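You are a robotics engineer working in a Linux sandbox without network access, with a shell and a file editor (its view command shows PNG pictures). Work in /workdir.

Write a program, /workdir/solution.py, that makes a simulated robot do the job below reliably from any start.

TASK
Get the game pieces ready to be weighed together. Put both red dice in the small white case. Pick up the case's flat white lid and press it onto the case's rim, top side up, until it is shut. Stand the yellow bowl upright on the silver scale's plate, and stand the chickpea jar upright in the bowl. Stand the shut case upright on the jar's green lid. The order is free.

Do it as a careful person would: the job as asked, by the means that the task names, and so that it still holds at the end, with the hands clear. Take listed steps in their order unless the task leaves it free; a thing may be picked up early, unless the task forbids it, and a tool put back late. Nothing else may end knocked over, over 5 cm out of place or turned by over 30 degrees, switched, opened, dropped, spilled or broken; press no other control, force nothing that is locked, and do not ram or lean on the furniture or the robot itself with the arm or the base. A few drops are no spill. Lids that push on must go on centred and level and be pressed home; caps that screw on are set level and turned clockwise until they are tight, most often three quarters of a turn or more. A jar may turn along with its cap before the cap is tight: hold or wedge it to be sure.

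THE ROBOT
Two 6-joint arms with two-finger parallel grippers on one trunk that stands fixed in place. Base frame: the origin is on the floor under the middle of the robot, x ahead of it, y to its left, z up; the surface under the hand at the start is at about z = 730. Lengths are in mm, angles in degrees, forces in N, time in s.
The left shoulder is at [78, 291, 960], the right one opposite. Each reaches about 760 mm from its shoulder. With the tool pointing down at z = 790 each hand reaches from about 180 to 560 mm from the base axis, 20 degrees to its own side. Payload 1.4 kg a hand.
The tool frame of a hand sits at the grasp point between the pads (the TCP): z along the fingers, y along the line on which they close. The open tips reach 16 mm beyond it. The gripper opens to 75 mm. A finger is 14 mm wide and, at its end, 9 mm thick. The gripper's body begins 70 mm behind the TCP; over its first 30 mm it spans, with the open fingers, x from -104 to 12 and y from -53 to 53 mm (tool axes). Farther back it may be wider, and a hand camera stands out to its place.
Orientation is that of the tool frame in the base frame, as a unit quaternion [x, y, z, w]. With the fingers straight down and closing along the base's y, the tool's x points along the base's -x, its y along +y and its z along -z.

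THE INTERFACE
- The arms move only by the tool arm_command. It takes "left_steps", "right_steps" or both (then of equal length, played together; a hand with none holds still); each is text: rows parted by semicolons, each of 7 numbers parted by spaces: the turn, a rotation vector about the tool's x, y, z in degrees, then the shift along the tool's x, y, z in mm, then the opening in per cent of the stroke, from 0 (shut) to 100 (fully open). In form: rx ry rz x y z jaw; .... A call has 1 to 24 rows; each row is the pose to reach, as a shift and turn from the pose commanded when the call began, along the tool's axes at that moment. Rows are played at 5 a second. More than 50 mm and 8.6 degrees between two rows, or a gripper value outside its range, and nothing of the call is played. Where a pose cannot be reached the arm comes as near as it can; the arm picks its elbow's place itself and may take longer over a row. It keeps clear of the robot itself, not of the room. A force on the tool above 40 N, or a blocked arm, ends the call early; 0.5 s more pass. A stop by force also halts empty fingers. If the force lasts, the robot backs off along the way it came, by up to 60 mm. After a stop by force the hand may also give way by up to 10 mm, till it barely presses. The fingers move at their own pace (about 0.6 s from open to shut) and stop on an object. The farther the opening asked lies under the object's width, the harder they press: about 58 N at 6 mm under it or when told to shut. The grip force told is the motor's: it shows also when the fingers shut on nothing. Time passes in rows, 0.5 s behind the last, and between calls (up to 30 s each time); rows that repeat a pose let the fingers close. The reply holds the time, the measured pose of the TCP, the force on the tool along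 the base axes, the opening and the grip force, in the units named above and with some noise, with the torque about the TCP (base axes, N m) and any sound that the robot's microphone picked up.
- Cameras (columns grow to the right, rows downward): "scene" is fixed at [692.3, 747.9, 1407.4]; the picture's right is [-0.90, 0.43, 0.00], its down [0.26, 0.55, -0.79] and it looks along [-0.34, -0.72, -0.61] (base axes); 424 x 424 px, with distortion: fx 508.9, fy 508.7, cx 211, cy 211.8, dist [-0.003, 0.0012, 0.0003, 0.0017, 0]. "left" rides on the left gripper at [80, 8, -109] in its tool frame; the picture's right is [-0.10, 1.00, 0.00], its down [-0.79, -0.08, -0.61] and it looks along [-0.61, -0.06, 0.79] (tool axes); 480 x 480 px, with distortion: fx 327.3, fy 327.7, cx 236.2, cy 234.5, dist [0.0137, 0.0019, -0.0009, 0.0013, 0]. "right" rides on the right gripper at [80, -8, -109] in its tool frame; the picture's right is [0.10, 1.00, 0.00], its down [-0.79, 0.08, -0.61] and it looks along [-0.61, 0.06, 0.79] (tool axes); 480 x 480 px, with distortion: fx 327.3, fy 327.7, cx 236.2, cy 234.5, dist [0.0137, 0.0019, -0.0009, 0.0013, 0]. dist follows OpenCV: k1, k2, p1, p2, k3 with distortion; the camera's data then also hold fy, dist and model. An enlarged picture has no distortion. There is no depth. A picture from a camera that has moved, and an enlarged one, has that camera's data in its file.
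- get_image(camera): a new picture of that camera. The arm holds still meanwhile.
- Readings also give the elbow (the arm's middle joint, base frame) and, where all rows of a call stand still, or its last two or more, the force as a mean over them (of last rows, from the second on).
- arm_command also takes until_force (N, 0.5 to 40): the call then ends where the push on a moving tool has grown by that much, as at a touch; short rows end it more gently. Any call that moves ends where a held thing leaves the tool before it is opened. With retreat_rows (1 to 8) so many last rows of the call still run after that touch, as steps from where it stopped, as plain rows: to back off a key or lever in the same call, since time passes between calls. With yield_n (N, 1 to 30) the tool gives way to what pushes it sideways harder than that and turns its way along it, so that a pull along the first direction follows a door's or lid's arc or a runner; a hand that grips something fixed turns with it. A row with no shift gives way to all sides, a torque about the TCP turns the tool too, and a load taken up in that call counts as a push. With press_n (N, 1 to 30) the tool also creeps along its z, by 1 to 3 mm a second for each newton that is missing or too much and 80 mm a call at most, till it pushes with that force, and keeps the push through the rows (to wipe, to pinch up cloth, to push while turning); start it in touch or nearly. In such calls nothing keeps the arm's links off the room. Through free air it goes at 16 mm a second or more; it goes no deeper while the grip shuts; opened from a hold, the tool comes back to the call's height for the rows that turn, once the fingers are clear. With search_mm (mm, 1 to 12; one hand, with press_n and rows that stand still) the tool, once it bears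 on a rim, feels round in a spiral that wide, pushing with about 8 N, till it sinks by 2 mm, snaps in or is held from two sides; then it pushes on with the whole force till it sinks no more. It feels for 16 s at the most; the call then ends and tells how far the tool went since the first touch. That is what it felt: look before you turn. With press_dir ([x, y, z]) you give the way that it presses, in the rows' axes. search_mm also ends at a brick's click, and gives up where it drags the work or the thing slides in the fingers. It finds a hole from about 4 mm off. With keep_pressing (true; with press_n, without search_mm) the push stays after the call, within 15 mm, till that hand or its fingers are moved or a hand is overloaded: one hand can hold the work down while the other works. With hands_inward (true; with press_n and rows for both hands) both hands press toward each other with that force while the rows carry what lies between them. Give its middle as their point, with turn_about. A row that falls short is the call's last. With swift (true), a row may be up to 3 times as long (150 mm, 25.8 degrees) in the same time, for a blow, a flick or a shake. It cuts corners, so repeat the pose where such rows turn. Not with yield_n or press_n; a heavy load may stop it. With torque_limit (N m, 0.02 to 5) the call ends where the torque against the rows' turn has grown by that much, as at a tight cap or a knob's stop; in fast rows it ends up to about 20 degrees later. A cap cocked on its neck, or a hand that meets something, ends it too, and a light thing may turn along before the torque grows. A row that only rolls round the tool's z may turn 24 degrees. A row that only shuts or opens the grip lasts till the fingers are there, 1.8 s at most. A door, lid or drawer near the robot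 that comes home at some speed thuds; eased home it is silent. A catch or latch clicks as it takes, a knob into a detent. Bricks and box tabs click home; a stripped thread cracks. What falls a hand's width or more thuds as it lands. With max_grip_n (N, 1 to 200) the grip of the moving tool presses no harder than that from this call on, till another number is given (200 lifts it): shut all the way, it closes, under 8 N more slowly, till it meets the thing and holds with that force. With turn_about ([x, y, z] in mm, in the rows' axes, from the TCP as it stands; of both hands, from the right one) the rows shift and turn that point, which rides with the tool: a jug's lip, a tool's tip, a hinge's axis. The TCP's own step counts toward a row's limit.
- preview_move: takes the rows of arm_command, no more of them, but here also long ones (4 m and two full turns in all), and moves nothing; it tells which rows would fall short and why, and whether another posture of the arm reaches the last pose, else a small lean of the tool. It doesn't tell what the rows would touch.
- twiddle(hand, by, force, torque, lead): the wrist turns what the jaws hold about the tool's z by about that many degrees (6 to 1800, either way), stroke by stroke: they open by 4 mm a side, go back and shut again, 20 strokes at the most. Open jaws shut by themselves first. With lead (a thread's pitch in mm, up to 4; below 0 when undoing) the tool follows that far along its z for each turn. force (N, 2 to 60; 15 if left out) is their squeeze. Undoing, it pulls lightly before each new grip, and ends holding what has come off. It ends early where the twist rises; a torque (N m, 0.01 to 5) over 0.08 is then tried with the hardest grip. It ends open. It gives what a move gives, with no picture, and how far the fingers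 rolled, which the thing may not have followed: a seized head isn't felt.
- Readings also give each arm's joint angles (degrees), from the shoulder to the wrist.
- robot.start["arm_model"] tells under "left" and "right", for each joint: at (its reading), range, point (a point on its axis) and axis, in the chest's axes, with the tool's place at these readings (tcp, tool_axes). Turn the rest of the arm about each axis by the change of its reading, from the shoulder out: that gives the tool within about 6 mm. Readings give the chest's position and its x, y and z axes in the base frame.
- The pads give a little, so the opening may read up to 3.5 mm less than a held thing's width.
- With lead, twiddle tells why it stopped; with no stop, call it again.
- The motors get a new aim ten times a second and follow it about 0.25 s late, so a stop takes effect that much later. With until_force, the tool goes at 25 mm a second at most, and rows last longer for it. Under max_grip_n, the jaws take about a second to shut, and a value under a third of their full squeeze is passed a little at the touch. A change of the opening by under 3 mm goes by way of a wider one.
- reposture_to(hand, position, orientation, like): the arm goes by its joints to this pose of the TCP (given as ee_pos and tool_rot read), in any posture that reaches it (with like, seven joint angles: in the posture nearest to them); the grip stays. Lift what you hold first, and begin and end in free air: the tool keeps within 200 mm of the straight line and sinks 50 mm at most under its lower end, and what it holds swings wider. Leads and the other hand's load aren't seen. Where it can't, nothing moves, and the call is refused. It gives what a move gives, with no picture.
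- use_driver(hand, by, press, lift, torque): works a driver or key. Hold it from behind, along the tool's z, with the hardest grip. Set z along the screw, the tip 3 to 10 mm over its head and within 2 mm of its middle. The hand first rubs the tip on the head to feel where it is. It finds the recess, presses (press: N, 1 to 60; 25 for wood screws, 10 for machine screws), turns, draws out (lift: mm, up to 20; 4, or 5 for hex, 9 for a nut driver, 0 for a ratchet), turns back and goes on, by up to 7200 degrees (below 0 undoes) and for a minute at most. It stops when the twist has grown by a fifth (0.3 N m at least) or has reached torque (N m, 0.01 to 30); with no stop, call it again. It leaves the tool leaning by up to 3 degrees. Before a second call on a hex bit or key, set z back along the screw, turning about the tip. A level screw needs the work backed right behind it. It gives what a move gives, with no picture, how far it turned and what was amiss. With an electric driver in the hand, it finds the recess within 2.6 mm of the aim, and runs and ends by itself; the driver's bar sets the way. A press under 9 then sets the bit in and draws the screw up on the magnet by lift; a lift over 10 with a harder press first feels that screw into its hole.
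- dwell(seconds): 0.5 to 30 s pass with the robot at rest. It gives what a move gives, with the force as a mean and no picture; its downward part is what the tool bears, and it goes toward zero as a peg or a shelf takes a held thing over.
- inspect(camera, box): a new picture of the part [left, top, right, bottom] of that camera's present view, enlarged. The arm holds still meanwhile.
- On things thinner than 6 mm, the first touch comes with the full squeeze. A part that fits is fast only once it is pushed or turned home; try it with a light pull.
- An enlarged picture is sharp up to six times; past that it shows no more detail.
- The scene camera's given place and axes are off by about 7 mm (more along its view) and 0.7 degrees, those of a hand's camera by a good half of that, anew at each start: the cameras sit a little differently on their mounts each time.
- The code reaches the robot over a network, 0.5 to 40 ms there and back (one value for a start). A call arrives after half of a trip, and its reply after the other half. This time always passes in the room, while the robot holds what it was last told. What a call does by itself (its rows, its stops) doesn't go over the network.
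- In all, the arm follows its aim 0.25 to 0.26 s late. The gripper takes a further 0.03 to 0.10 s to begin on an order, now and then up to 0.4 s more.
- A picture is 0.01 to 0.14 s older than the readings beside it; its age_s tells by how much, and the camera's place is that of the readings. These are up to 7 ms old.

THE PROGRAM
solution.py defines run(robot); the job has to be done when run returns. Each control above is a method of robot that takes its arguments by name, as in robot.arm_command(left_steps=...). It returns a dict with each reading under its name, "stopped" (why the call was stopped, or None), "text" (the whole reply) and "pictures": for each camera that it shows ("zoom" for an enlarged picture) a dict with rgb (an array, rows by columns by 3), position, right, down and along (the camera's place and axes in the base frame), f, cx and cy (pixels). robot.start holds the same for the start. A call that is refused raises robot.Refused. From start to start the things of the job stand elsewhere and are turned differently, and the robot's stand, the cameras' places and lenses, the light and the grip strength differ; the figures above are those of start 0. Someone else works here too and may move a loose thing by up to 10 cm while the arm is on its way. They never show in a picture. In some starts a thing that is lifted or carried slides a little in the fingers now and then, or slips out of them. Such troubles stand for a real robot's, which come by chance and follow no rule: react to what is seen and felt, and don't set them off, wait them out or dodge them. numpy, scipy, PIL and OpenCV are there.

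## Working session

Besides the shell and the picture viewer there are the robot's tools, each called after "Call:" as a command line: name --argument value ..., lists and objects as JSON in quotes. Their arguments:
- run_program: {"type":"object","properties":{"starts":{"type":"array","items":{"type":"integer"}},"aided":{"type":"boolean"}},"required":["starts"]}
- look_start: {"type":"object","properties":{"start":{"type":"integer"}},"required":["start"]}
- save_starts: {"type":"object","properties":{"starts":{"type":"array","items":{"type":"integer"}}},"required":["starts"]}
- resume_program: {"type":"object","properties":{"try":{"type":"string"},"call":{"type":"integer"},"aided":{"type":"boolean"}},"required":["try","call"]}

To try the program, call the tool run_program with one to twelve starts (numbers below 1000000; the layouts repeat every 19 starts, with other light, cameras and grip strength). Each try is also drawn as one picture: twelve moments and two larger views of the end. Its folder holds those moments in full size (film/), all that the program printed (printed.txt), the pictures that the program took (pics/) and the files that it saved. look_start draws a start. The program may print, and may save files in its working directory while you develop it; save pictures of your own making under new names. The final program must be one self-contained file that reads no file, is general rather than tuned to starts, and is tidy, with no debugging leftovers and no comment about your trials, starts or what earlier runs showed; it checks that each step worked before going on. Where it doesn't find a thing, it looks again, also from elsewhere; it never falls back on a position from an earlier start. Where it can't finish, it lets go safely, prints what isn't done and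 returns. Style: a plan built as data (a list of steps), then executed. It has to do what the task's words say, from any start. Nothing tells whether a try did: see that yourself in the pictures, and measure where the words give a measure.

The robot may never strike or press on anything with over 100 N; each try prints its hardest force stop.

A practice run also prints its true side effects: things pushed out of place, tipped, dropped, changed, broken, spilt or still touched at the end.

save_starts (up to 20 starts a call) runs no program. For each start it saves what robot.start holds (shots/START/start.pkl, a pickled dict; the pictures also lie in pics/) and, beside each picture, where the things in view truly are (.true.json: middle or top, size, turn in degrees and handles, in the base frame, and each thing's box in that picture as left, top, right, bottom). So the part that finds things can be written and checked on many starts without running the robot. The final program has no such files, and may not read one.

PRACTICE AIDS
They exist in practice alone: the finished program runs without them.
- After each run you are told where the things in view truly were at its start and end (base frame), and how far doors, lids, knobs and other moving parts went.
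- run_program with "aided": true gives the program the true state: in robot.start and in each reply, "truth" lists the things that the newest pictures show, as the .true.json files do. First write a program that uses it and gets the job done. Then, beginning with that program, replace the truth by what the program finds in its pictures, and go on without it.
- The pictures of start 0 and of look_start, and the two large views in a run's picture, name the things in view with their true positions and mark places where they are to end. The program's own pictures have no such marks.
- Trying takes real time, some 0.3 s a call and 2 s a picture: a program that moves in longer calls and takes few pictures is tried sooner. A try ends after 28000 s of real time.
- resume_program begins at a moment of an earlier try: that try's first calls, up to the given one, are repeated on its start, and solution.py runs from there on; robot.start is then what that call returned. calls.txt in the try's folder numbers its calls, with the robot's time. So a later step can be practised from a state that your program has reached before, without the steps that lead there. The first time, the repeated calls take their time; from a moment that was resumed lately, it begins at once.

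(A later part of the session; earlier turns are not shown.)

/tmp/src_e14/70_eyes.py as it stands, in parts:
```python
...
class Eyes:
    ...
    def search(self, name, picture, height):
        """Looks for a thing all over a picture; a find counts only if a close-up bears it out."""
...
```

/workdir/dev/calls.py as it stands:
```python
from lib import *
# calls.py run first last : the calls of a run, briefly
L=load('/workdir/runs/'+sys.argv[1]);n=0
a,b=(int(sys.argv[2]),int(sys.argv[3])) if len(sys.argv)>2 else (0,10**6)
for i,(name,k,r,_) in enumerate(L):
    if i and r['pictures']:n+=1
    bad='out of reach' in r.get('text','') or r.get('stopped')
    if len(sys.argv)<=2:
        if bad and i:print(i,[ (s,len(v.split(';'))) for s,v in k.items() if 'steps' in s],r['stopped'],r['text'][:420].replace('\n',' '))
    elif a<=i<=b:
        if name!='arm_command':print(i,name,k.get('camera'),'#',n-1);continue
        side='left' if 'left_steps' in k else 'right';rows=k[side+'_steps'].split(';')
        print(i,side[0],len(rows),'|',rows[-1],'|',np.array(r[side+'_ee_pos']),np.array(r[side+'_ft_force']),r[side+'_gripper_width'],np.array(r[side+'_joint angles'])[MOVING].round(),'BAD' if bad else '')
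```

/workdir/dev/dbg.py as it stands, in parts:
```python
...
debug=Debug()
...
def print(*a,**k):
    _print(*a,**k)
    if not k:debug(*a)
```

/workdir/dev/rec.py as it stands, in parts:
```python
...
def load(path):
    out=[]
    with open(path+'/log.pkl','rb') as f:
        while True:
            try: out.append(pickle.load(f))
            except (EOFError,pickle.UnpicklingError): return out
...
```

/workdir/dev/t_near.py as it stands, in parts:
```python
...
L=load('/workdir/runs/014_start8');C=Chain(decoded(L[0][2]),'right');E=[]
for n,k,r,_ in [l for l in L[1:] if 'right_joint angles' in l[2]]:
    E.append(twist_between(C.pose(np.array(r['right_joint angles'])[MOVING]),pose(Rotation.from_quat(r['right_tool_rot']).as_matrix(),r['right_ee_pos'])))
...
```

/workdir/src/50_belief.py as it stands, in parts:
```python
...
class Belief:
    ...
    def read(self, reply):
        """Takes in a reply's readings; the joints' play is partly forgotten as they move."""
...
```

View /workdir/pics/m.png

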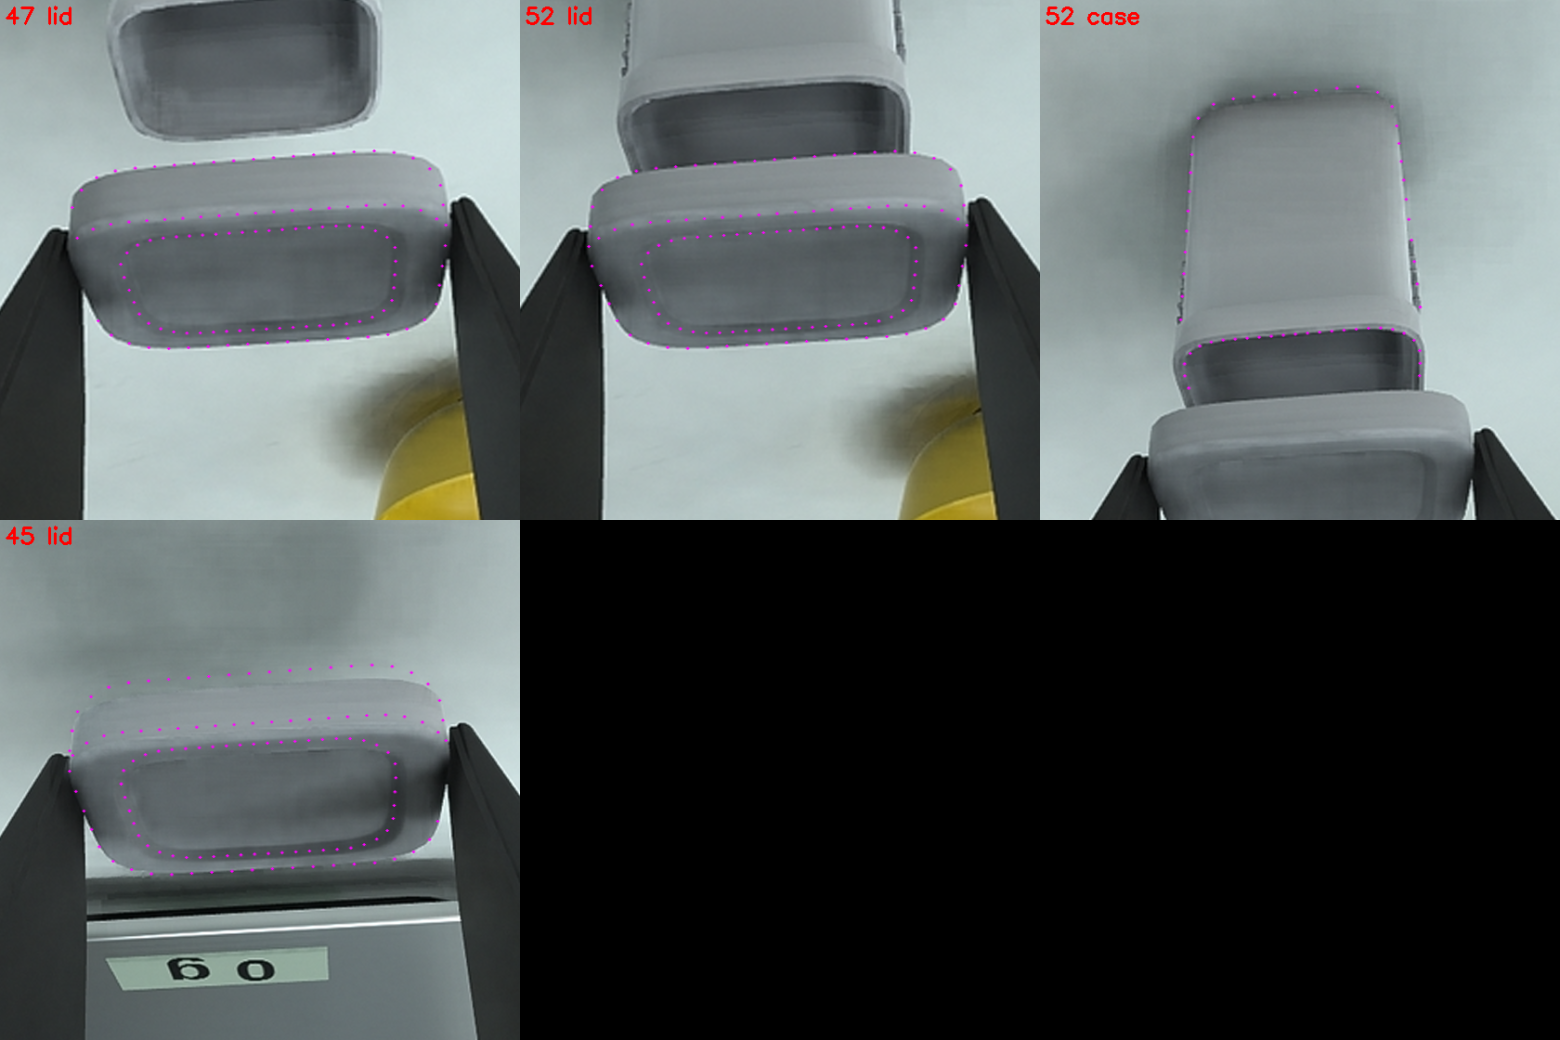

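```bash
cd /workdir/dev; cat > t_lidstat.py <<'E'
import re,glob,numpy as np,sys
rows=[]
for f in sorted(glob.glob('/workdir/runs/02[0236-9]_*/debug.txt')+glob.glob('/workdir/runs/03*/debug.txt')):
    t=open(f).read()
    if 'press the lid' not in t:continue
    t=t[t.index('press the lid'):];t=t[:t.index('stand the')] if 'stand the' in t else t
    m=re.search(r'TRUTH case \[(.*?)\] yaw (\S+) tilt \S+ err \[(.*?)\] \| lid \[(.*?)\] yaw (\S+) tilt (\S+) err \[(.*?)\]',t)
    if not m:continue
    head=t[:m.start()];side,pol=re.findall(r'pick lid (\w+) \[(.*?)\]',head)[-1];w=float(re.findall(r'width (\S+)',head)[-1])
    c=np.array(eval('['+m[1]+']'));e=np.array(m[7].split(),float)-np.array(m[3].split(),float)
    az=np.radians(float(m[2])+(90 if w>50 else 0));d=np.array([np.cos(az),np.sin(az)]);d*=np.sign(d@(c[:2]-[60,300 if side=='left' else -300]))
    q=re.findall(r'lid[+-](\d\.\d+)',head)[-1]
    rows.append((w>50,f.split('/')[-2],60+float(pol.split()[5]),round(e[:2]@d,1),round(e[0]*-d[1]+e[1]*d[0],1),round(e[2],1),q,re.findall(r'rocked (\S+)',t)))
for r in sorted(rows):print(*r)
E
python3 t_lidstat.py
```

```text
False 020_start47 82.0 1.5 0.8 -0.7 0.87 ['0.3']
False 020_start48 90.0 0.9 0.2 0.3 0.73 ['0.4']
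False 020_start50 82.0 -1.0 1.0 0.0 0.78 ['0.2']
False 020_start55 90.0 1.9 0.5 -0.5 0.71 ['-0.3']
False 020_start57 82.0 -1.1 0.1 -0.9 0.82 ['0.3']
False 020_start58 90.0 2.3 0.2 -0.6 0.78 ['1.2']
False 022_start1 90.0 0.5 0.1 -0.1 0.78 ['0.8']
False 022_start12 82.0 0.7 1.1 -0.1 0.80 ['0.5']
False 022_start14 58.0 0.3 0.8 0.2 0.75 ['-0.1']
False 022_start8 90.0 -1.3 -0.2 -0.2 0.70 ['0.4']
False 022_start9 82.0 2.0 -0.6 -1.3 0.90 ['0.2']
False 023_start14 58.0 0.2 0.8 -0.4 0.70 ['4.5', '0.1']
False 023_start5 82.0 0.5 -1.4 1.0 0.72 ['-0.5']
False 023_start7 74.0 1.1 1.3 0.3 0.74 ['-0.1']
False 026_start112 90.0 -1.2 0.2 -1.0 0.75 ['0.3']
False 026_start114 82.0 0.5 0.2 -1.7 0.76 ['0.2']
False 026_start115 90.0 -0.5 1.4 0.6 0.79 ['1.3']
True 020_start40 90.0 0.2 -0.8 -1.7 0.78 ['-1.7']
True 020_start44 90.0 -0.7 0.7 -0.9 0.79 ['-0.5']
True 020_start51 74.0 1.4 0.9 -0.5 0.64 ['-0.1']
True 020_start53 82.0 -0.3 -0.5 -2.0 0.72 ['1.5']
True 020_start56 66.0 0.3 -0.1 0.1 0.62 ['1.1']
True 020_start60 82.0 1.6 -0.4 0.9 0.81 ['-4.9', '-0.3']
True 022_start16 90.0 -1.1 -0.7 3.9 0.70 ['6.5', '5.8', '0.6']
True 022_start2 90.0 0.0 -2.6 0.1 0.77 ['-0.7']
True 022_start3 82.0 1.5 2.0 -3.0 0.73 ['-1.4']
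True 022_start4 82.0 0.0 0.0 -2.0 0.60 ['-0.0']
True 023_start3 82.0 3.0 -0.4 -0.8 0.55 ['0.7', '-1.2']
True 023_start4 82.0 0.5 0.3 -1.0 0.62 ['-0.4']
True 026_start113 66.0 4.5 -0.9 -1.6 0.56 ['-1.8', '-8.1', '-1.5', '-2.9', '-9.0', '-5.2', '-1.5', '-5.5', '-2.5']
True 026_start116 90.0 1.2 -0.7 -0.6 0.78 ['-1.0']
True 026_start117 82.0 1.0 -1.3 0.0 0.62 ['-0.2']
```

```bash
cd /workdir/dev; python3 - <<'E'
from lib import *
L=load('/workdir/runs/026_start116')
for i,(n,k,r,_) in enumerate(L):
    if 'out of reach' in r.get('text',''):t=r['text'];print(i,t[t.index('right_joint'):][:700])
E
python3 calls.py 026_start116 228 236 | cut -c1-170
```

```text
233 right_joint angles: [49.6, 6.6, 0.0, 140.4, 3.6, 111.3, 25.9]
right_elbow: [93.7, -260.1, 1223.2]
right hand out of reach, approached as far as the arm can: row 1 (row 1: the arm would meet the robot's body; short by 4.0 mm and 1.0 degrees)
right joints allow a turn about the tool's z of: [0.0, -110.0]
chest position: [0.0, 0.0, 960.2]
chest axes: [[1.0, 0.0, 0.0], [0.0, 1.0, 0.0], [0.0, 0.0, 1.0]]
228 get_image scene # 73
229 r 2 | 0.00 0.00 0.00 0.00 0.00 0.00 84.00 | [ 528.  -170.7  917.3] [ 2.6  0.7 -0.1] 62.8 [16. 29. 86. 34. 93.  2.] 
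230 r 9 | -0.40 -2.63 -6.26 229.20 127.41 -57.25 84.00 | [280.8 -92.7 841.8] [1.9 2.3 0.1] 62.8 [ 51.   1. 141.  10. 111.  26.] 
231 get_image right # 74
232 r 4 | -0.01 -0.46 1.16 -4.33 4.08 27.40 84.00 | [297.  -87.1 824.7] [-0.6  0.8  1.2] 62.8 [ 50.   7. 140.   4. 111.  26.] 
233 r 2 | -0.37 0.35 -0.66 0.41 1.94 3.30 84.00 | [297.  -87.1 824.7] [-1.6  0.7  0.6] 62.8 [ 50.   7. 140.   4. 111.  26.] BAD
234 r 3 | 0.00 0.00 0.00 0.00 0.00 0.00 84.00 | [297.  -87.1 824.7] [-1.   0.6  0.8] 62.8 [ 50.   7. 140.   4. 111.  26.] 
235 r 2 | 0.00 0.00 0.00 0.00 0.00 0.00 84.00 | [297.  -87.2 824.6] [-0.8  0.8  1.4] 62.8 [ 50.   7. 140.   4. 111.  26.] 
236 r 8 | 0.26 -0.21 -0.20 3.27 -3.60 -44.76 84.00 | [272.1 -96.  857.9] [ 1.3  1.1 -0.5] 62.8 [ 52.  -4. 141.  14. 112.  28.] 
```

```bash
cd /workdir && ls src dev && wc -l src/*.py && cat src/90_plan.py
```

```text
dev:
build.py
bundle.py
bundle2.py
cal.py
cal2.py
calls.py
chain.py
dbg.py
dg.sh
e1.py
e10.py
e11.py
e12.py
e13.py
e2.py
e3.py
e4.py
e5.py
e6.py
e7.py
e8.py
e9.py
ed.py
err.py
fitcam.py
fr.npy
kin.py
lib.py
mk_set.py
over.py
rec.py
show.py
t_11.py
t_44.py
t_47.py
t_aim.py
t_beam.py
t_body.py
t_cand.py
t_creep.py
t_depth.py
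t_edge.py
t_edge2.py
t_find.py
t_first.py
t_force.py
t_fr.py
t_hand.py
t_hand2.py
t_hang.py
t_hit.py
t_lay.py
t_lid.py
t_lid2.py
t_lid3.py
t_lidstat.py
t_ly.py
t_ly2.py
t_ly3.py
t_ly4.py
t_lyp.py
t_lyq.py
t_lyr.py
t_mount.py
t_mount2.py
t_near.py
t_o.py
t_o2.py
t_o3.py
t_o4.py
t_ov.py
t_plan.py
t_q.py
t_sc2.py
t_scale.py
t_seq.py
t_slide.py
t_st.py
t_state.py
t_stiff.py
t_touch.py
vis0.py
x_aided.py
x_body.py
x_drop.py
x_hand.py
x_lid.py
x_off.py
x_settle.py
x_short.py

src:
10_geometry.py
20_shapes.py
30_vision.py
40_chain.py
50_belief.py
60_arm.py
70_eyes.py
75_grips.py
80_job.py
90_plan.py
  141 src/10_geometry.py
   97 src/20_shapes.py
  264 src/30_vision.py
   88 src/40_chain.py
  291 src/50_belief.py
  280 src/60_arm.py
  198 src/70_eyes.py
   49 src/75_grips.py
  398 src/80_job.py
  161 src/90_plan.py
 1967 total
# ---------------------------------------------------------------- the steps

# Where a thing is to stand on its support, how high it is brought in, and how far off it may end.
Stand = namedtuple("Stand", "place rise leeway")
STANDS = {
    "bowl": Stand(PLATE_MIDDLE, 40, 44),
    "jar": Stand(UP * BOWL_FLOOR, 75, 12),
    "case": Stand(UP * JAR_HEIGHT, 32, 12),
}
LID_SHIFTS = [(1.2, 0), (-1.2, 0), (0, 1), (0, -1), (0, 0)]


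def put_die_in(job, name, support):
    """Lets a die go just over the case's mouth, the fingers staying out of it; then it may lie nowhere else."""
    leans = [np.zeros(3)] + [axis * lean for axis in np.eye(3)[:2] for lean in (-30, -15, 15, 30)]
    seat = Seat(support, [frame @ pose(turn(lean)) @ pose(None, -8 * UP) for lean in leans
                          for frame in turned_seats(UP * (CASE_HEIGHT + 10), 90)], 40)
    job.fetch(name, seat)
    arm, goal = job.working, job.bring(seat)
    job.home_in(goal, seat, 12, 1.5)
    arm.lower(goal(1))
    debug.truth(name, support)
    if norm(arm.miss(goal(0))[:2]) > 4 or not arm.holds(job.grasp.width):
        arm.settle(goal(25), 4)
        raise Trouble(f"the {name} is not over the case's mouth")
    job.packed.add(name)
    job.let_go(arm.width() + 6)
    arm.settle(shifted(arm.pose(), 50 * UP), 8, 10)
    if not job.eyes.look(arm.side, support)[support]:
        job.belief.forget(support)
    if any(job.discover(name, picture) for picture in (job.eyes.views[arm.side], job.eyes.picture("scene"))):
        job.packed.remove(name)
        raise Trouble(f"the {name} lies outside the case")
    debug.truth("die", "case")


def press_lid_on(job, name, support):
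    """Sets the lid over the rim and presses until it snaps home, which it may still do as the hand lets up.

    A lid that catches on the rim rocks the case toward that side, so the next try is aimed a little that way;
    without such a sign the tries go round the middle.
    """
    seat, bias = Seat(support, turned_seats(UP * LID_SEAT, 180), 50), np.zeros(3)
    job.fetch(name, seat)
    arm, centred = job.working, job.bring(seat)

    def goal(height):
        return shifted(centred(height), bias)

    arm.heard.clear()
    arm.settle(goal(32), 2.5)
    for shift in LID_SHIFTS:
        job.eyes.look(arm.side, support, name)
        job.home_in(goal, seat, 18, 0.8)
        arm.lower(goal(2))
        arm.bear(14, "snap")
        debug.truth(name, support)
        axes = job.belief.pose(support)[:3, :2]
        rocked = -arm.miss(goal(0))[:3] @ axes[:, 1]
        debug("   rocked", round(rocked, 1), bias)
        if "snap" not in arm.heard:
            arm.relax()
        if "snap" not in arm.heard:
            arm.settle(goal(32), 2.5, 6)
        if "snap" in arm.heard:
            break
        bias[:] = bias + 0.7 * axes[:, 1] * np.sign(rocked) if abs(rocked) > 2.2 else axes @ shift
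    else:
        raise Trouble("the lid did not snap home")
    arm.lower(goal(0))
    arm.bear(10)
    arm.relax()
    job.packed.add(name)
    job.belief.things[support].kind = "shut case"
    job.belief.loosen(support, 2 * STANDING)
    job.let_go(job.grasp.opening)
    job.withdraw()
    debug.truth(name, support)
    if not job.eyes.look(arm.side, support)[support]:
        job.belief.forget(support)


def stand_on(job, name, support, shift=0):
    """Stands a thing upright on its support, and sees that it stays there."""
    stand = STANDS[name]
    seat = Seat(support, turned_seats(stand.place + shift, 10), stand.rise)
    job.fetch(name, seat)
    job.set_down(seat)
    job.confirm(name, support)
    debug("  stands", (inverse(job.belief.pose(support)) @ job.belief.pose(name))[:3, 3] - stand.place - shift, round(tilt(job.belief.pose(name)), 1))
    if not stands(job, name, support):
        raise Trouble(f"the {name} stands badly on the {support}")


def stand_on_plate(job, name, support):
    """Uses the plate's middle, or a place a little nearer where the stack would be at arm's length."""
    scale = job.belief.pose(support)
    back = min(((arm.chain.points[0] - apply(scale, PLATE_MIDDLE)) * [1, 1, 0] for arm in job.arms.values()), key=norm)
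    stand_on(job, name, support, scale[:3, :3].T @ back / norm(back) * np.clip((norm(back) - 660) / 2, 0, 36))


def stands(job, name, support):
    belief, stand = job.belief, STANDS[name]
    if not {name, support} <= set(belief.known()) or belief.things[name].holder:
        return False
    frame = inverse(belief.pose(support)) @ belief.pose(name)
    miss = frame[:3, 3] - stand.place
    return norm(miss[:2]) < stand.leeway and abs(miss[2]) < 9 and tilt(frame) < 6


def packed(job, name, _):
    return name in job.packed


Step = namedtuple("Step", "words action check thing support after")
PLAN = [
    Step("put the first die in the case", put_die_in, packed, "die 1", "case", ()),
    Step("put the second die in the case", put_die_in, packed, "die 2", "case", ()),
    Step("press the lid onto the case", press_lid_on, packed, "lid", "case", ("die 1", "die 2")),
    Step("stand the bowl on the scale", stand_on_plate, stands, "bowl", "scale", ()),
    Step("stand the jar in the bowl", stand_on, stands, "jar", "bowl", ("bowl",)),
    Step("stand the case on the jar", stand_on, stands, "case", "jar", ("lid", "bowl", "jar")),
]
ATTEMPTS = 6


def attempt(job, action, *arguments):
    """Runs an action and gives its trouble, of whatever kind; it leaves the hands fit to go on."""
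    try:
        action(*arguments)
        return None
    except Exception as trouble:
        print("  trouble:", trouble)
        debug.odd(trouble)
        if action != job.recover:
            attempt(job, job.recover)
        return trouble


def run(robot):
    job, queue, chances = Job(robot), list(PLAN), dict.fromkeys(PLAN, ATTEMPTS)
    attempt(job, job.survey)
    while True:
        attempt(job, job.review)
        done = {step.thing for step in PLAN if step.check(job, step.thing, step.support)}
        due = [step for step in queue if step.thing not in done and done.issuperset(step.after) and chances[step] > 0]
        if not due:
            break
        step = min(due, key=lambda step: bool(job.unfound & {step.thing, step.support}))
        print(step.words)
        trouble = attempt(job, job.find, [step.thing, step.support]) \
            or attempt(job, step.action, job, step.thing, step.support)
        chances[step] -= ATTEMPTS if isinstance(trouble, Missing) else 1
        if isinstance(trouble, Blocked):
            queue.sort(key=lambda other: other is step)
    attempt(job, job.put_away)
    attempt(job, job.unload)
    for arm in job.arms.values():
        attempt(job, job.park, arm)
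    undone = [step.words for step in PLAN if step.thing not in done]
    print("not done: " + "; ".join(undone) if undone else "the job is done")
```

```bash
cd /workdir && cat src/80_job.py
```

```text
# ---------------------------------------------------------------- the job

THINGS = {"bowl": "bowl", "jar": "jar", "scale": "scale", "case": "case", "lid": "lid", "die 1": "die", "die 2": "die"}
MASSES = {"bowl": 0.2, "jar": 0.35}
STAND_OFF = 45
STRAINS = ((40, 0), (32, 15), (22, 50))          # the least bend of the elbow, and what so little costs
FREE_IN_GRIP, GRIP_DOUBT = [1, 0, 1, 0, 1, 0], [2, 1, 2.5, 2.5, 3, 4]          # in tool axes
# Where a hand goes to look about: reach, bearing, azimuth (both toward its own side) and pitch.
OUTLOOKS = [(270, -10, -15, 70), (270, 10, 20, 88), (270, -25, -70, 88), (270, 20, 55, 70), (400, 0, 0, 75),
            (400, -20, -50, 70)]
# A place for a thing: what it stands on (None for the table), the poses on that which will do, and
# how high above them the thing is brought in.
Seat = namedtuple("Seat", "support frames rise")


def turned_seats(place, step):
    return [upright(place, yaw) for yaw in range(0, 360, step)]


class Job:
    """Finds, fetches and sets down the things."""

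    def __init__(self, robot):
        self.belief = Belief(robot.start, THINGS)
        self.eyes = Eyes(robot, self.belief)
        self.arms = {side: Arm(robot, self.belief, side) for side in SIDES}
        self.working, self.grasp, self.ground, self.failed = None, None, [], []
        self.heights, self.packed, self.unfound = dict.fromkeys(THINGS, TABLE), set(), set()

    # ---- finding things

    def park(self, arm):
        sign = SIDES[arm.side]
        arm.travel(tool_pose([260, 440 * sign, CLEAR_HEIGHT], 30 * sign, 80))

    def use(self, arm):
        """Makes way for one arm."""
        for other in self.arms.values():
            if other is not arm and self.working in (None, other):
                other.rise()
                self.park(other)
        self.working = arm

    def outlooks(self):
        """Yields new pictures from all cameras, then from one place after another."""
        first = [self.working.side] if self.working else []
        for camera in dict.fromkeys([*first, "scene", *SIDES]):
            yield self.eyes.picture(camera)
        carrier = next((arm for arm in self.arms.values() if arm.load), None)
        for arm in self.arms.values():
            arm.rise()
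            if arm is carrier:
                arm.travel(arm.framed(np.r_[380, 30 * SIDES[arm.side], arm.polar(arm.pose())[2], 0,
                                            arm.polar(arm.pose())[4:]]))
            else:
                self.park(arm)
        yield self.eyes.picture("scene")
        for arm in sorted(self.arms.values(), key=lambda arm: arm is carrier):
            if arm is carrier:
                self.put_away()
            sign = SIDES[arm.side]
            for reach, bearing, azimuth, pitch in OUTLOOKS:
                self.working = self.working if carrier else arm
                place = arm.framed(np.r_[reach, bearing * sign, CLEAR_HEIGHT, 0, 0, 0, 0])[:3, 3]
                arm.travel(tool_pose(place, azimuth * sign, pitch))
                yield self.eyes.picture(arm.side)
            self.park(arm)

    def survey(self):
        """Finds all the things, and ties the hands' cameras to them."""
        self.find(THINGS, itertools.chain([self.eyes.views["scene"]], self.outlooks()))
        for side in SIDES:
            self.eyes.look(side)

    def review(self):
        """Checks the things against a new picture of the scene, and finds again any that has moved or is lost."""
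        belief, picture = self.belief, self.eyes.picture("scene")
        for name, verdict in self.eyes.study(picture, belief.known()).items():
            if verdict == 0 and not belief.things[name].holder and not self.eyes.look("scene", name).get(name):
                saved = belief.snapshot()
                belief.forget(name)
                if not self.discover(name, picture):
                    belief.restore(saved)
        debug.stale()
        self.find([name for name in THINGS if name not in self.unfound])

    def discover(self, name, picture):
        if not (self.eyes.recall(name, picture)
                or any(self.eyes.search(name, picture, height) for height in {TABLE, self.heights[name]})):
            return False
        thing, place = self.belief.things[name], self.belief.pose(name)[:3, 3]
        if thing.last is not None and norm(place - thing.last[:3, 3]) < 5:
            thing.plausible = max(0.85 * thing.plausible, 0.3)          # it was there, but hard to see
        self.heights[name] = place[2] if tilt(self.belief.pose(name)) < 3 else TABLE
        self.ground.append(place[:2])
        self.unfound.discard(name)
        debug("found", name, picture.camera, self.belief.pose(name)[:3, 3])
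        return True

    def find(self, names, outlooks=None):
        """Searches for those of the things whose place is not known."""
        missing = [name for name in names if name and name not in self.belief.known() and name not in self.packed]
        outlooks = outlooks or self.outlooks()
        while missing:
            picture = next(outlooks, None)
            if picture is None:
                self.unfound.update(missing)
                raise Missing("can't find the " + " and the ".join(missing))
            self.eyes.study(picture, self.belief.known())
            missing = [name for name in missing if not self.discover(name, picture)]

    def lose(self, name):
        self.belief.forget(name)
        raise Trouble(f"the {name} is not where it was")

    def glance(self, name, *others):
        """The working hand's verdict on a thing; where that is in doubt, the scene camera has a say."""
        verdict = self.eyes.look(self.working.side, name, *others)[name]
        second = None if verdict else self.eyes.look("scene", name, *others).get(name)
        return verdict if second is None else second

    # ---- choosing an arm and a grip

    def goals(self, seat):
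        support = self.belief.pose(seat.support) if seat.support else np.eye(4)
        return [support @ frame for frame in seat.frames]

    def placings(self, arm, local, seat):
        """The hand's poses that bring a thing, held at `local`, to a seat; the easiest first."""
        grip, result = inverse(local), []
        for k, goal in enumerate(self.goals(seat)):
            hand = goal @ grip
            if abs(hand[2, 1] - grip[2, 1]) < 0.12:
                result.append((arm.awkwardness(hand) + tilt(seat.frames[k]) / 2, k, hand))
        return sorted(result, key=lambda placing: placing[:2])

    def misgivings(self, name, arm, grasp):
        """A cost on grips like those that have failed on this thing."""
        return 30 * sum(norm(twist_between(grasp.frame, frame)[3:]) < 25
                        for thing, side, frame in self.failed if (thing, side) == (name, arm.side))

    def choose(self, name, frame, seat):
        """The easiest arm and grip that take a thing from a pose to a seat, or None."""
        grasps = LYING_GRASPS if lies(frame) else GRASPS[self.belief.things[name].kind]
        picks = [(grasp.cost + arm.awkwardness(frame @ grasp.frame) + self.misgivings(name, arm, grasp), arm, grasp)
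                 for arm in self.arms.values() for grasp in grasps]
        picks = sorted((pick for pick in picks if pick[0] < 130), key=lambda pick: pick[0])
        rooms = {opening: [Room(self.belief, opening, None, skip) for skip in ([name], [name, seat.support])]
                 for opening in {grasp.opening for grasp in grasps}}
        best = (np.inf, None)
        for (bend, strain), (cost, arm, grasp) in itertools.product(STRAINS, picks):
            cost += strain
            if cost < best[0]:
                hand, (here, there) = frame @ grasp.frame, rooms[grasp.opening]
                start = backed(hand, grasp.way, grasp.depth + STAND_OFF)
                if not all(arm.reaches(stop, bend) for stop in (hand, start, shifted(hand, 30 * UP))):
                    continue
                gap = min(here.gap(hand, 10), here.gap(start, 10))
                cost += 6 * max(0, 6 - gap) if gap > -2 else np.inf
                eye = apply(start, self.belief.mounts[arm.side][:3, 3])
                cost += 60 * screened(BEAM_HULL, eye, frame[None, :3, 3], -5)[0]
                for more, _, end in self.placings(arm, inverse(grasp.frame), seat)[:10] if cost < best[0] else ():
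                    if cost + more < best[0] and arm.can_place(end, seat.rise, there, bend):
                        best = (cost + more, (arm, grasp))
        return best[1]

    def rests(self, name):
        """Yields free seats on the table, among the places where things have been seen to stand."""
        shape, outline = self.belief.things[name].shape, ConvexHull(self.ground, qhull_options="QJ").equations
        others, lying = Room(self.belief, 0, None, [name]), lies(self.belief.pose(name))
        radius = 55 if lying else shape.radius
        places = [np.array([x, y, TABLE]) for x in range(280, 640, 20) for y in range(-460, 480, 20)]
        taken = []
        for place in sorted(places, key=lambda p: norm(p[:2] - [400 if lying else 460, 0])):
            if (outline[:, :2] @ place[:2] + outline[:, 2]).max() < 10 - radius / 2 \
                    and all(norm(place - other) > 60 for other in taken) \
                    and others.clearance(place + circle(radius, 10, steps=16), 0) > 20 \
                    and others.clearance(place + circle(radius / 2, 10, steps=8), 0) > 20:
                taken.append(place)
                if lying:
                    yield from (Seat(None, [upright(place, yaw) @ LYING], 35) for yaw in range(0, 360, 60))
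                elif not shape.period:
                    yield Seat(None, turned_seats(place, 10), 35)
                for yaw in range(0, shape.period, 45):
                    yield Seat(None, [upright(place, yaw + more) for more in range(0, 360, shape.period)], 35)

    # ---- fetching and setting down

    def fetch(self, name, seat):
        """Gets a thing into a hand that can bring it to a seat, by way of the table if need be."""
        if self.belief.things[name].holder:
            return
        self.put_away()
        choice = self.choose(name, self.belief.pose(name), seat)
        if choice is None:
            for rest in self.rests(name):
                first = self.choose(name, self.goals(rest)[0], seat) and self.choose(name, self.belief.pose(name), rest)
                if first:
                    self.pick(name, *first)
                    self.set_down(rest)
                    raise Trouble(f"the {name} needed another grip")
            raise Blocked(f"no grip takes the {name} to the {seat.support}")
        self.pick(name, *choice)

    def approach(self, name, arm, grasp):
        """Brings the open fingers round a thing, looking at it on the way. The grip counts as failed until it holds."""
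        belief = self.belief
        debug("pick", name, arm.side, arm.polar(belief.pose(name) @ grasp.frame))
        self.use(arm)
        self.grasp = grasp

        def goal(distance):
            return backed(belief.pose(name) @ grasp.frame, grasp.way, distance)

        def aim():
            if self.glance(name) == 0:
                self.failed.pop()
                self.lose(name)

        self.failed.append((name, arm.side, grasp.frame))
        arm.grip(grasp.opening)
        arm.travel(self.vantage(name, goal(grasp.depth + STAND_OFF), 0.55))
        aim()
        if norm(arm.miss(goal(grasp.depth + STAND_OFF))[:3]) > 35:
            arm.travel(goal(grasp.depth + STAND_OFF))
        arm.settle(goal(grasp.depth + 14), 3, 12)
        aim()
        arm.settle(goal(grasp.depth + 12), 2)
        arm.settle(goal(0), 1.5, 6)
        debug("  at grasp", arm.miss(goal(0)), arm.force)
        debug.truth(name)
        if name == "lid":
            arm.bear(BEARING)
        if norm(arm.miss(goal(0))[:3]) > 9:
            raise Trouble(f"the fingers did not get round the {name}")
        if arm.force[2] > BEARING and grasp.depth < 20:
            belief.touch(arm.side, self.heights[name])
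        if arm.force[2] > 3:
            arm.lift_off()

    def pick(self, name, arm, grasp):
        belief = self.belief
        self.approach(name, arm, grasp)
        arm.grip(0)
        debug("  width", arm.width())
        if not arm.holds(grasp.width):
            self.lose(name)
        planned = inverse(grasp.frame)
        slid = twist_between(planned, inverse(arm.pose()) @ belief.pose(name)) * FREE_IN_GRIP
        belief.put(name, arm.pose() @ nudged(planned, slid), GRIP_DOUBT, arm.side)
        arm.load, belief.payloads[arm.side] = name, MASSES.get(name, 0.0)
        lifted = shifted(arm.pose(), 35 * UP)
        arm.settle(lifted, 5)
        self.eyes.look(arm.side, name)
        debug.truth(name)
        if not arm.holds(grasp.width):
            raise Trouble(f"the {name} slipped out")
        self.failed.pop()

    def vantage(self, name, around, enough):
        """A pose near another, with the same lean, from which the hand's camera sees enough of a thing."""
        belief, arm, saved = self.belief, self.working, self.belief.snapshot()
        ahead = turn(UP * (heading(around[:3, 1]) - 90))
        shifts = [ahead @ [-back, side, up] for back in (0, 50, 100, 150) for side in (0, 55, -55, 110, -110)
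                  for up in (0, 45)]
        best, room = (-1, around), arm.room()
        for shift in sorted(shifts, key=norm):
            frame, cost = shifted(around, shift), norm(shift) / 800
            if best[0] < enough - cost and (not shift.any() or arm.reaches(frame) and room.gap(frame) > 15):
                belief.suppose(arm.side, frame)
                merit = min(belief.share(self.eyes.views[arm.side], name), enough) - cost
                best = max(best, (merit, frame), key=lambda b: b[0])
        belief.restore(saved)
        return best[1]

    def bring(self, seat):
        """Carries the held thing over a seat; gives a function for the hand's pose some mm above it."""
        belief, arm = self.belief, self.working
        name = arm.load

        def local():
            return inverse(arm.pose()) @ belief.pose(name)

        room = Room(belief, arm.width(), None, [seat.support])
        way = next((k for bend, angle in ((32, 0), (22, 0), (15, 0), (15, 4))
                    for _, k, hand in self.placings(arm, local(), seat)
                    if arm.can_place(arm.leant(hand, angle), seat.rise, room, bend)), None)
        if way is None:
            self.failed.append((name, arm.side, self.grasp.frame))
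            self.put_away()
            raise Trouble(f"the {name} can't get there as it is held")

        def goal(height):
            return shifted(self.goals(seat)[way] @ inverse(local()), UP * height)

        if seat.support:
            enough = 0.95 if belief.things[seat.support].kind in FINE else 0.6
            arm.travel(self.vantage(seat.support, goal(seat.rise), enough))
            if not self.glance(seat.support, name):
                self.lose(seat.support)
        arm.travel(goal(seat.rise))
        return goal

    def home_in(self, goal, seat, height, tolerance):
        """Settles the held thing some mm over its seat, by a fresh look at both."""
        arm = self.working
        names = [name for name in (seat.support, arm.load) if name]
        arm.settle(goal(height + 3), 2.5)
        verdicts = {**self.eyes.look("scene", *names), **{
            name: verdict for name, verdict in self.eyes.look(arm.side, *names).items() if verdict is not None}}
        if not arm.holds(self.grasp.width):
            raise Trouble(f"the {arm.load} slipped out")
        if verdicts.get(seat.support) == 0 and not self.eyes.look("scene", seat.support).get(seat.support):
            arm.settle(goal(seat.rise), 5)
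            self.lose(seat.support)
        arm.settle(goal(height), tolerance)
        debug.truth(*names)

    def let_go(self, opening):
        """Opens the hand, and gives the name and pose of what it held."""
        arm = self.working
        name, frame = arm.load, self.belief.pose(arm.load)
        arm.load, self.belief.payloads[arm.side] = None, 0.0
        self.belief.forget(name)
        arm.grip(opening)
        return name, frame

    def withdraw(self):
        arm, grasp = self.working, self.grasp
        start = arm.pose()
        arm.settle(backed(start, grasp.way, grasp.depth + 8), 6, 7)
        arm.settle(backed(start, grasp.way, grasp.depth + STAND_OFF), 15, 20)

    def set_down(self, seat):
        """Stands the held thing on a seat and draws the hand back."""
        arm, goal = self.working, self.bring(seat)
        self.home_in(goal, seat, 16, 1.5)
        arm.lower(goal(0))
        arm.bear(3)
        debug.truth(arm.load)
        if abs(arm.miss(goal(0))[2]) > 12:
            arm.settle(goal(seat.rise), 5)
            raise Trouble(f"the {arm.load} did not come down where it should")
        arm.relax()
        name, frame = self.let_go(self.grasp.opening)
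        if lies(frame):
            self.belief.put(name, frame, ON_ITS_SIDE[0].doubt)
        else:
            self.heights[name] = self.goals(seat)[0][2, 3]
            self.belief.put(name, upright([*frame[:2, 3], self.heights[name]], heading(frame[:3, 0])), 4 * STANDING)
        self.withdraw()
        debug.truth(name)

    def put_away(self):
        """Stands whatever is held on any free part of the table."""
        arm = self.working
        if arm is None or not arm.load:
            return None
        local, room = inverse(arm.pose()) @ self.belief.pose(arm.load), Room(self.belief, arm.width())
        for rest in self.rests(arm.load):
            if any(arm.can_place(hand, rest.rise, room, 30) for _, _, hand in self.placings(arm, local, rest)):
                return self.set_down(rest)
        raise Trouble(f"there is no room for the {arm.load}")

    def unload(self):
        """Lowers what could not be put away straight down until it is borne, and lets it go there."""
        arm = self.working
        if arm and arm.load:
            arm.lower(shifted(arm.pose(), UP * (TABLE - self.belief.pose(arm.load)[2, 3])))
            arm.bear(3)
            arm.relax()
            self.let_go(self.grasp.opening)
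            self.withdraw()

    def recover(self):
        """Frees an empty hand from wherever it was stopped."""
        arm = self.working
        if arm is None or arm.load and arm.holds(self.grasp.width):
            return
        arm.relax()
        if arm.load:
            name, frame = self.let_go(arm.width())
            self.heights[name] = self.eyes.landed(name, upright([*frame[:2, 3], TABLE], 0), UP)[2, 3]
        if arm.pose()[2, 3] < CLEAR_HEIGHT - 20:
            arm.grip(self.grasp.opening)
            self.withdraw()

    def confirm(self, name, support):
        """Sights a thing on its support, free to lean; it counts as lost if no camera shows it there."""
        belief, arm = self.belief, self.working
        belief.loosen(name, [2, 2, 1.5, 3, 3, 2])
        seen = self.eyes.look(arm.side, support, name)[name]
        seen = self.eyes.look("scene", support, name).get(name) or seen
        if not seen:
            arm.travel(self.vantage(name, shifted(arm.pose(), 30 * UP), 0.6))
            seen = self.eyes.look(arm.side, support, name)[name]
        if not seen:
            self.lose(name)
```

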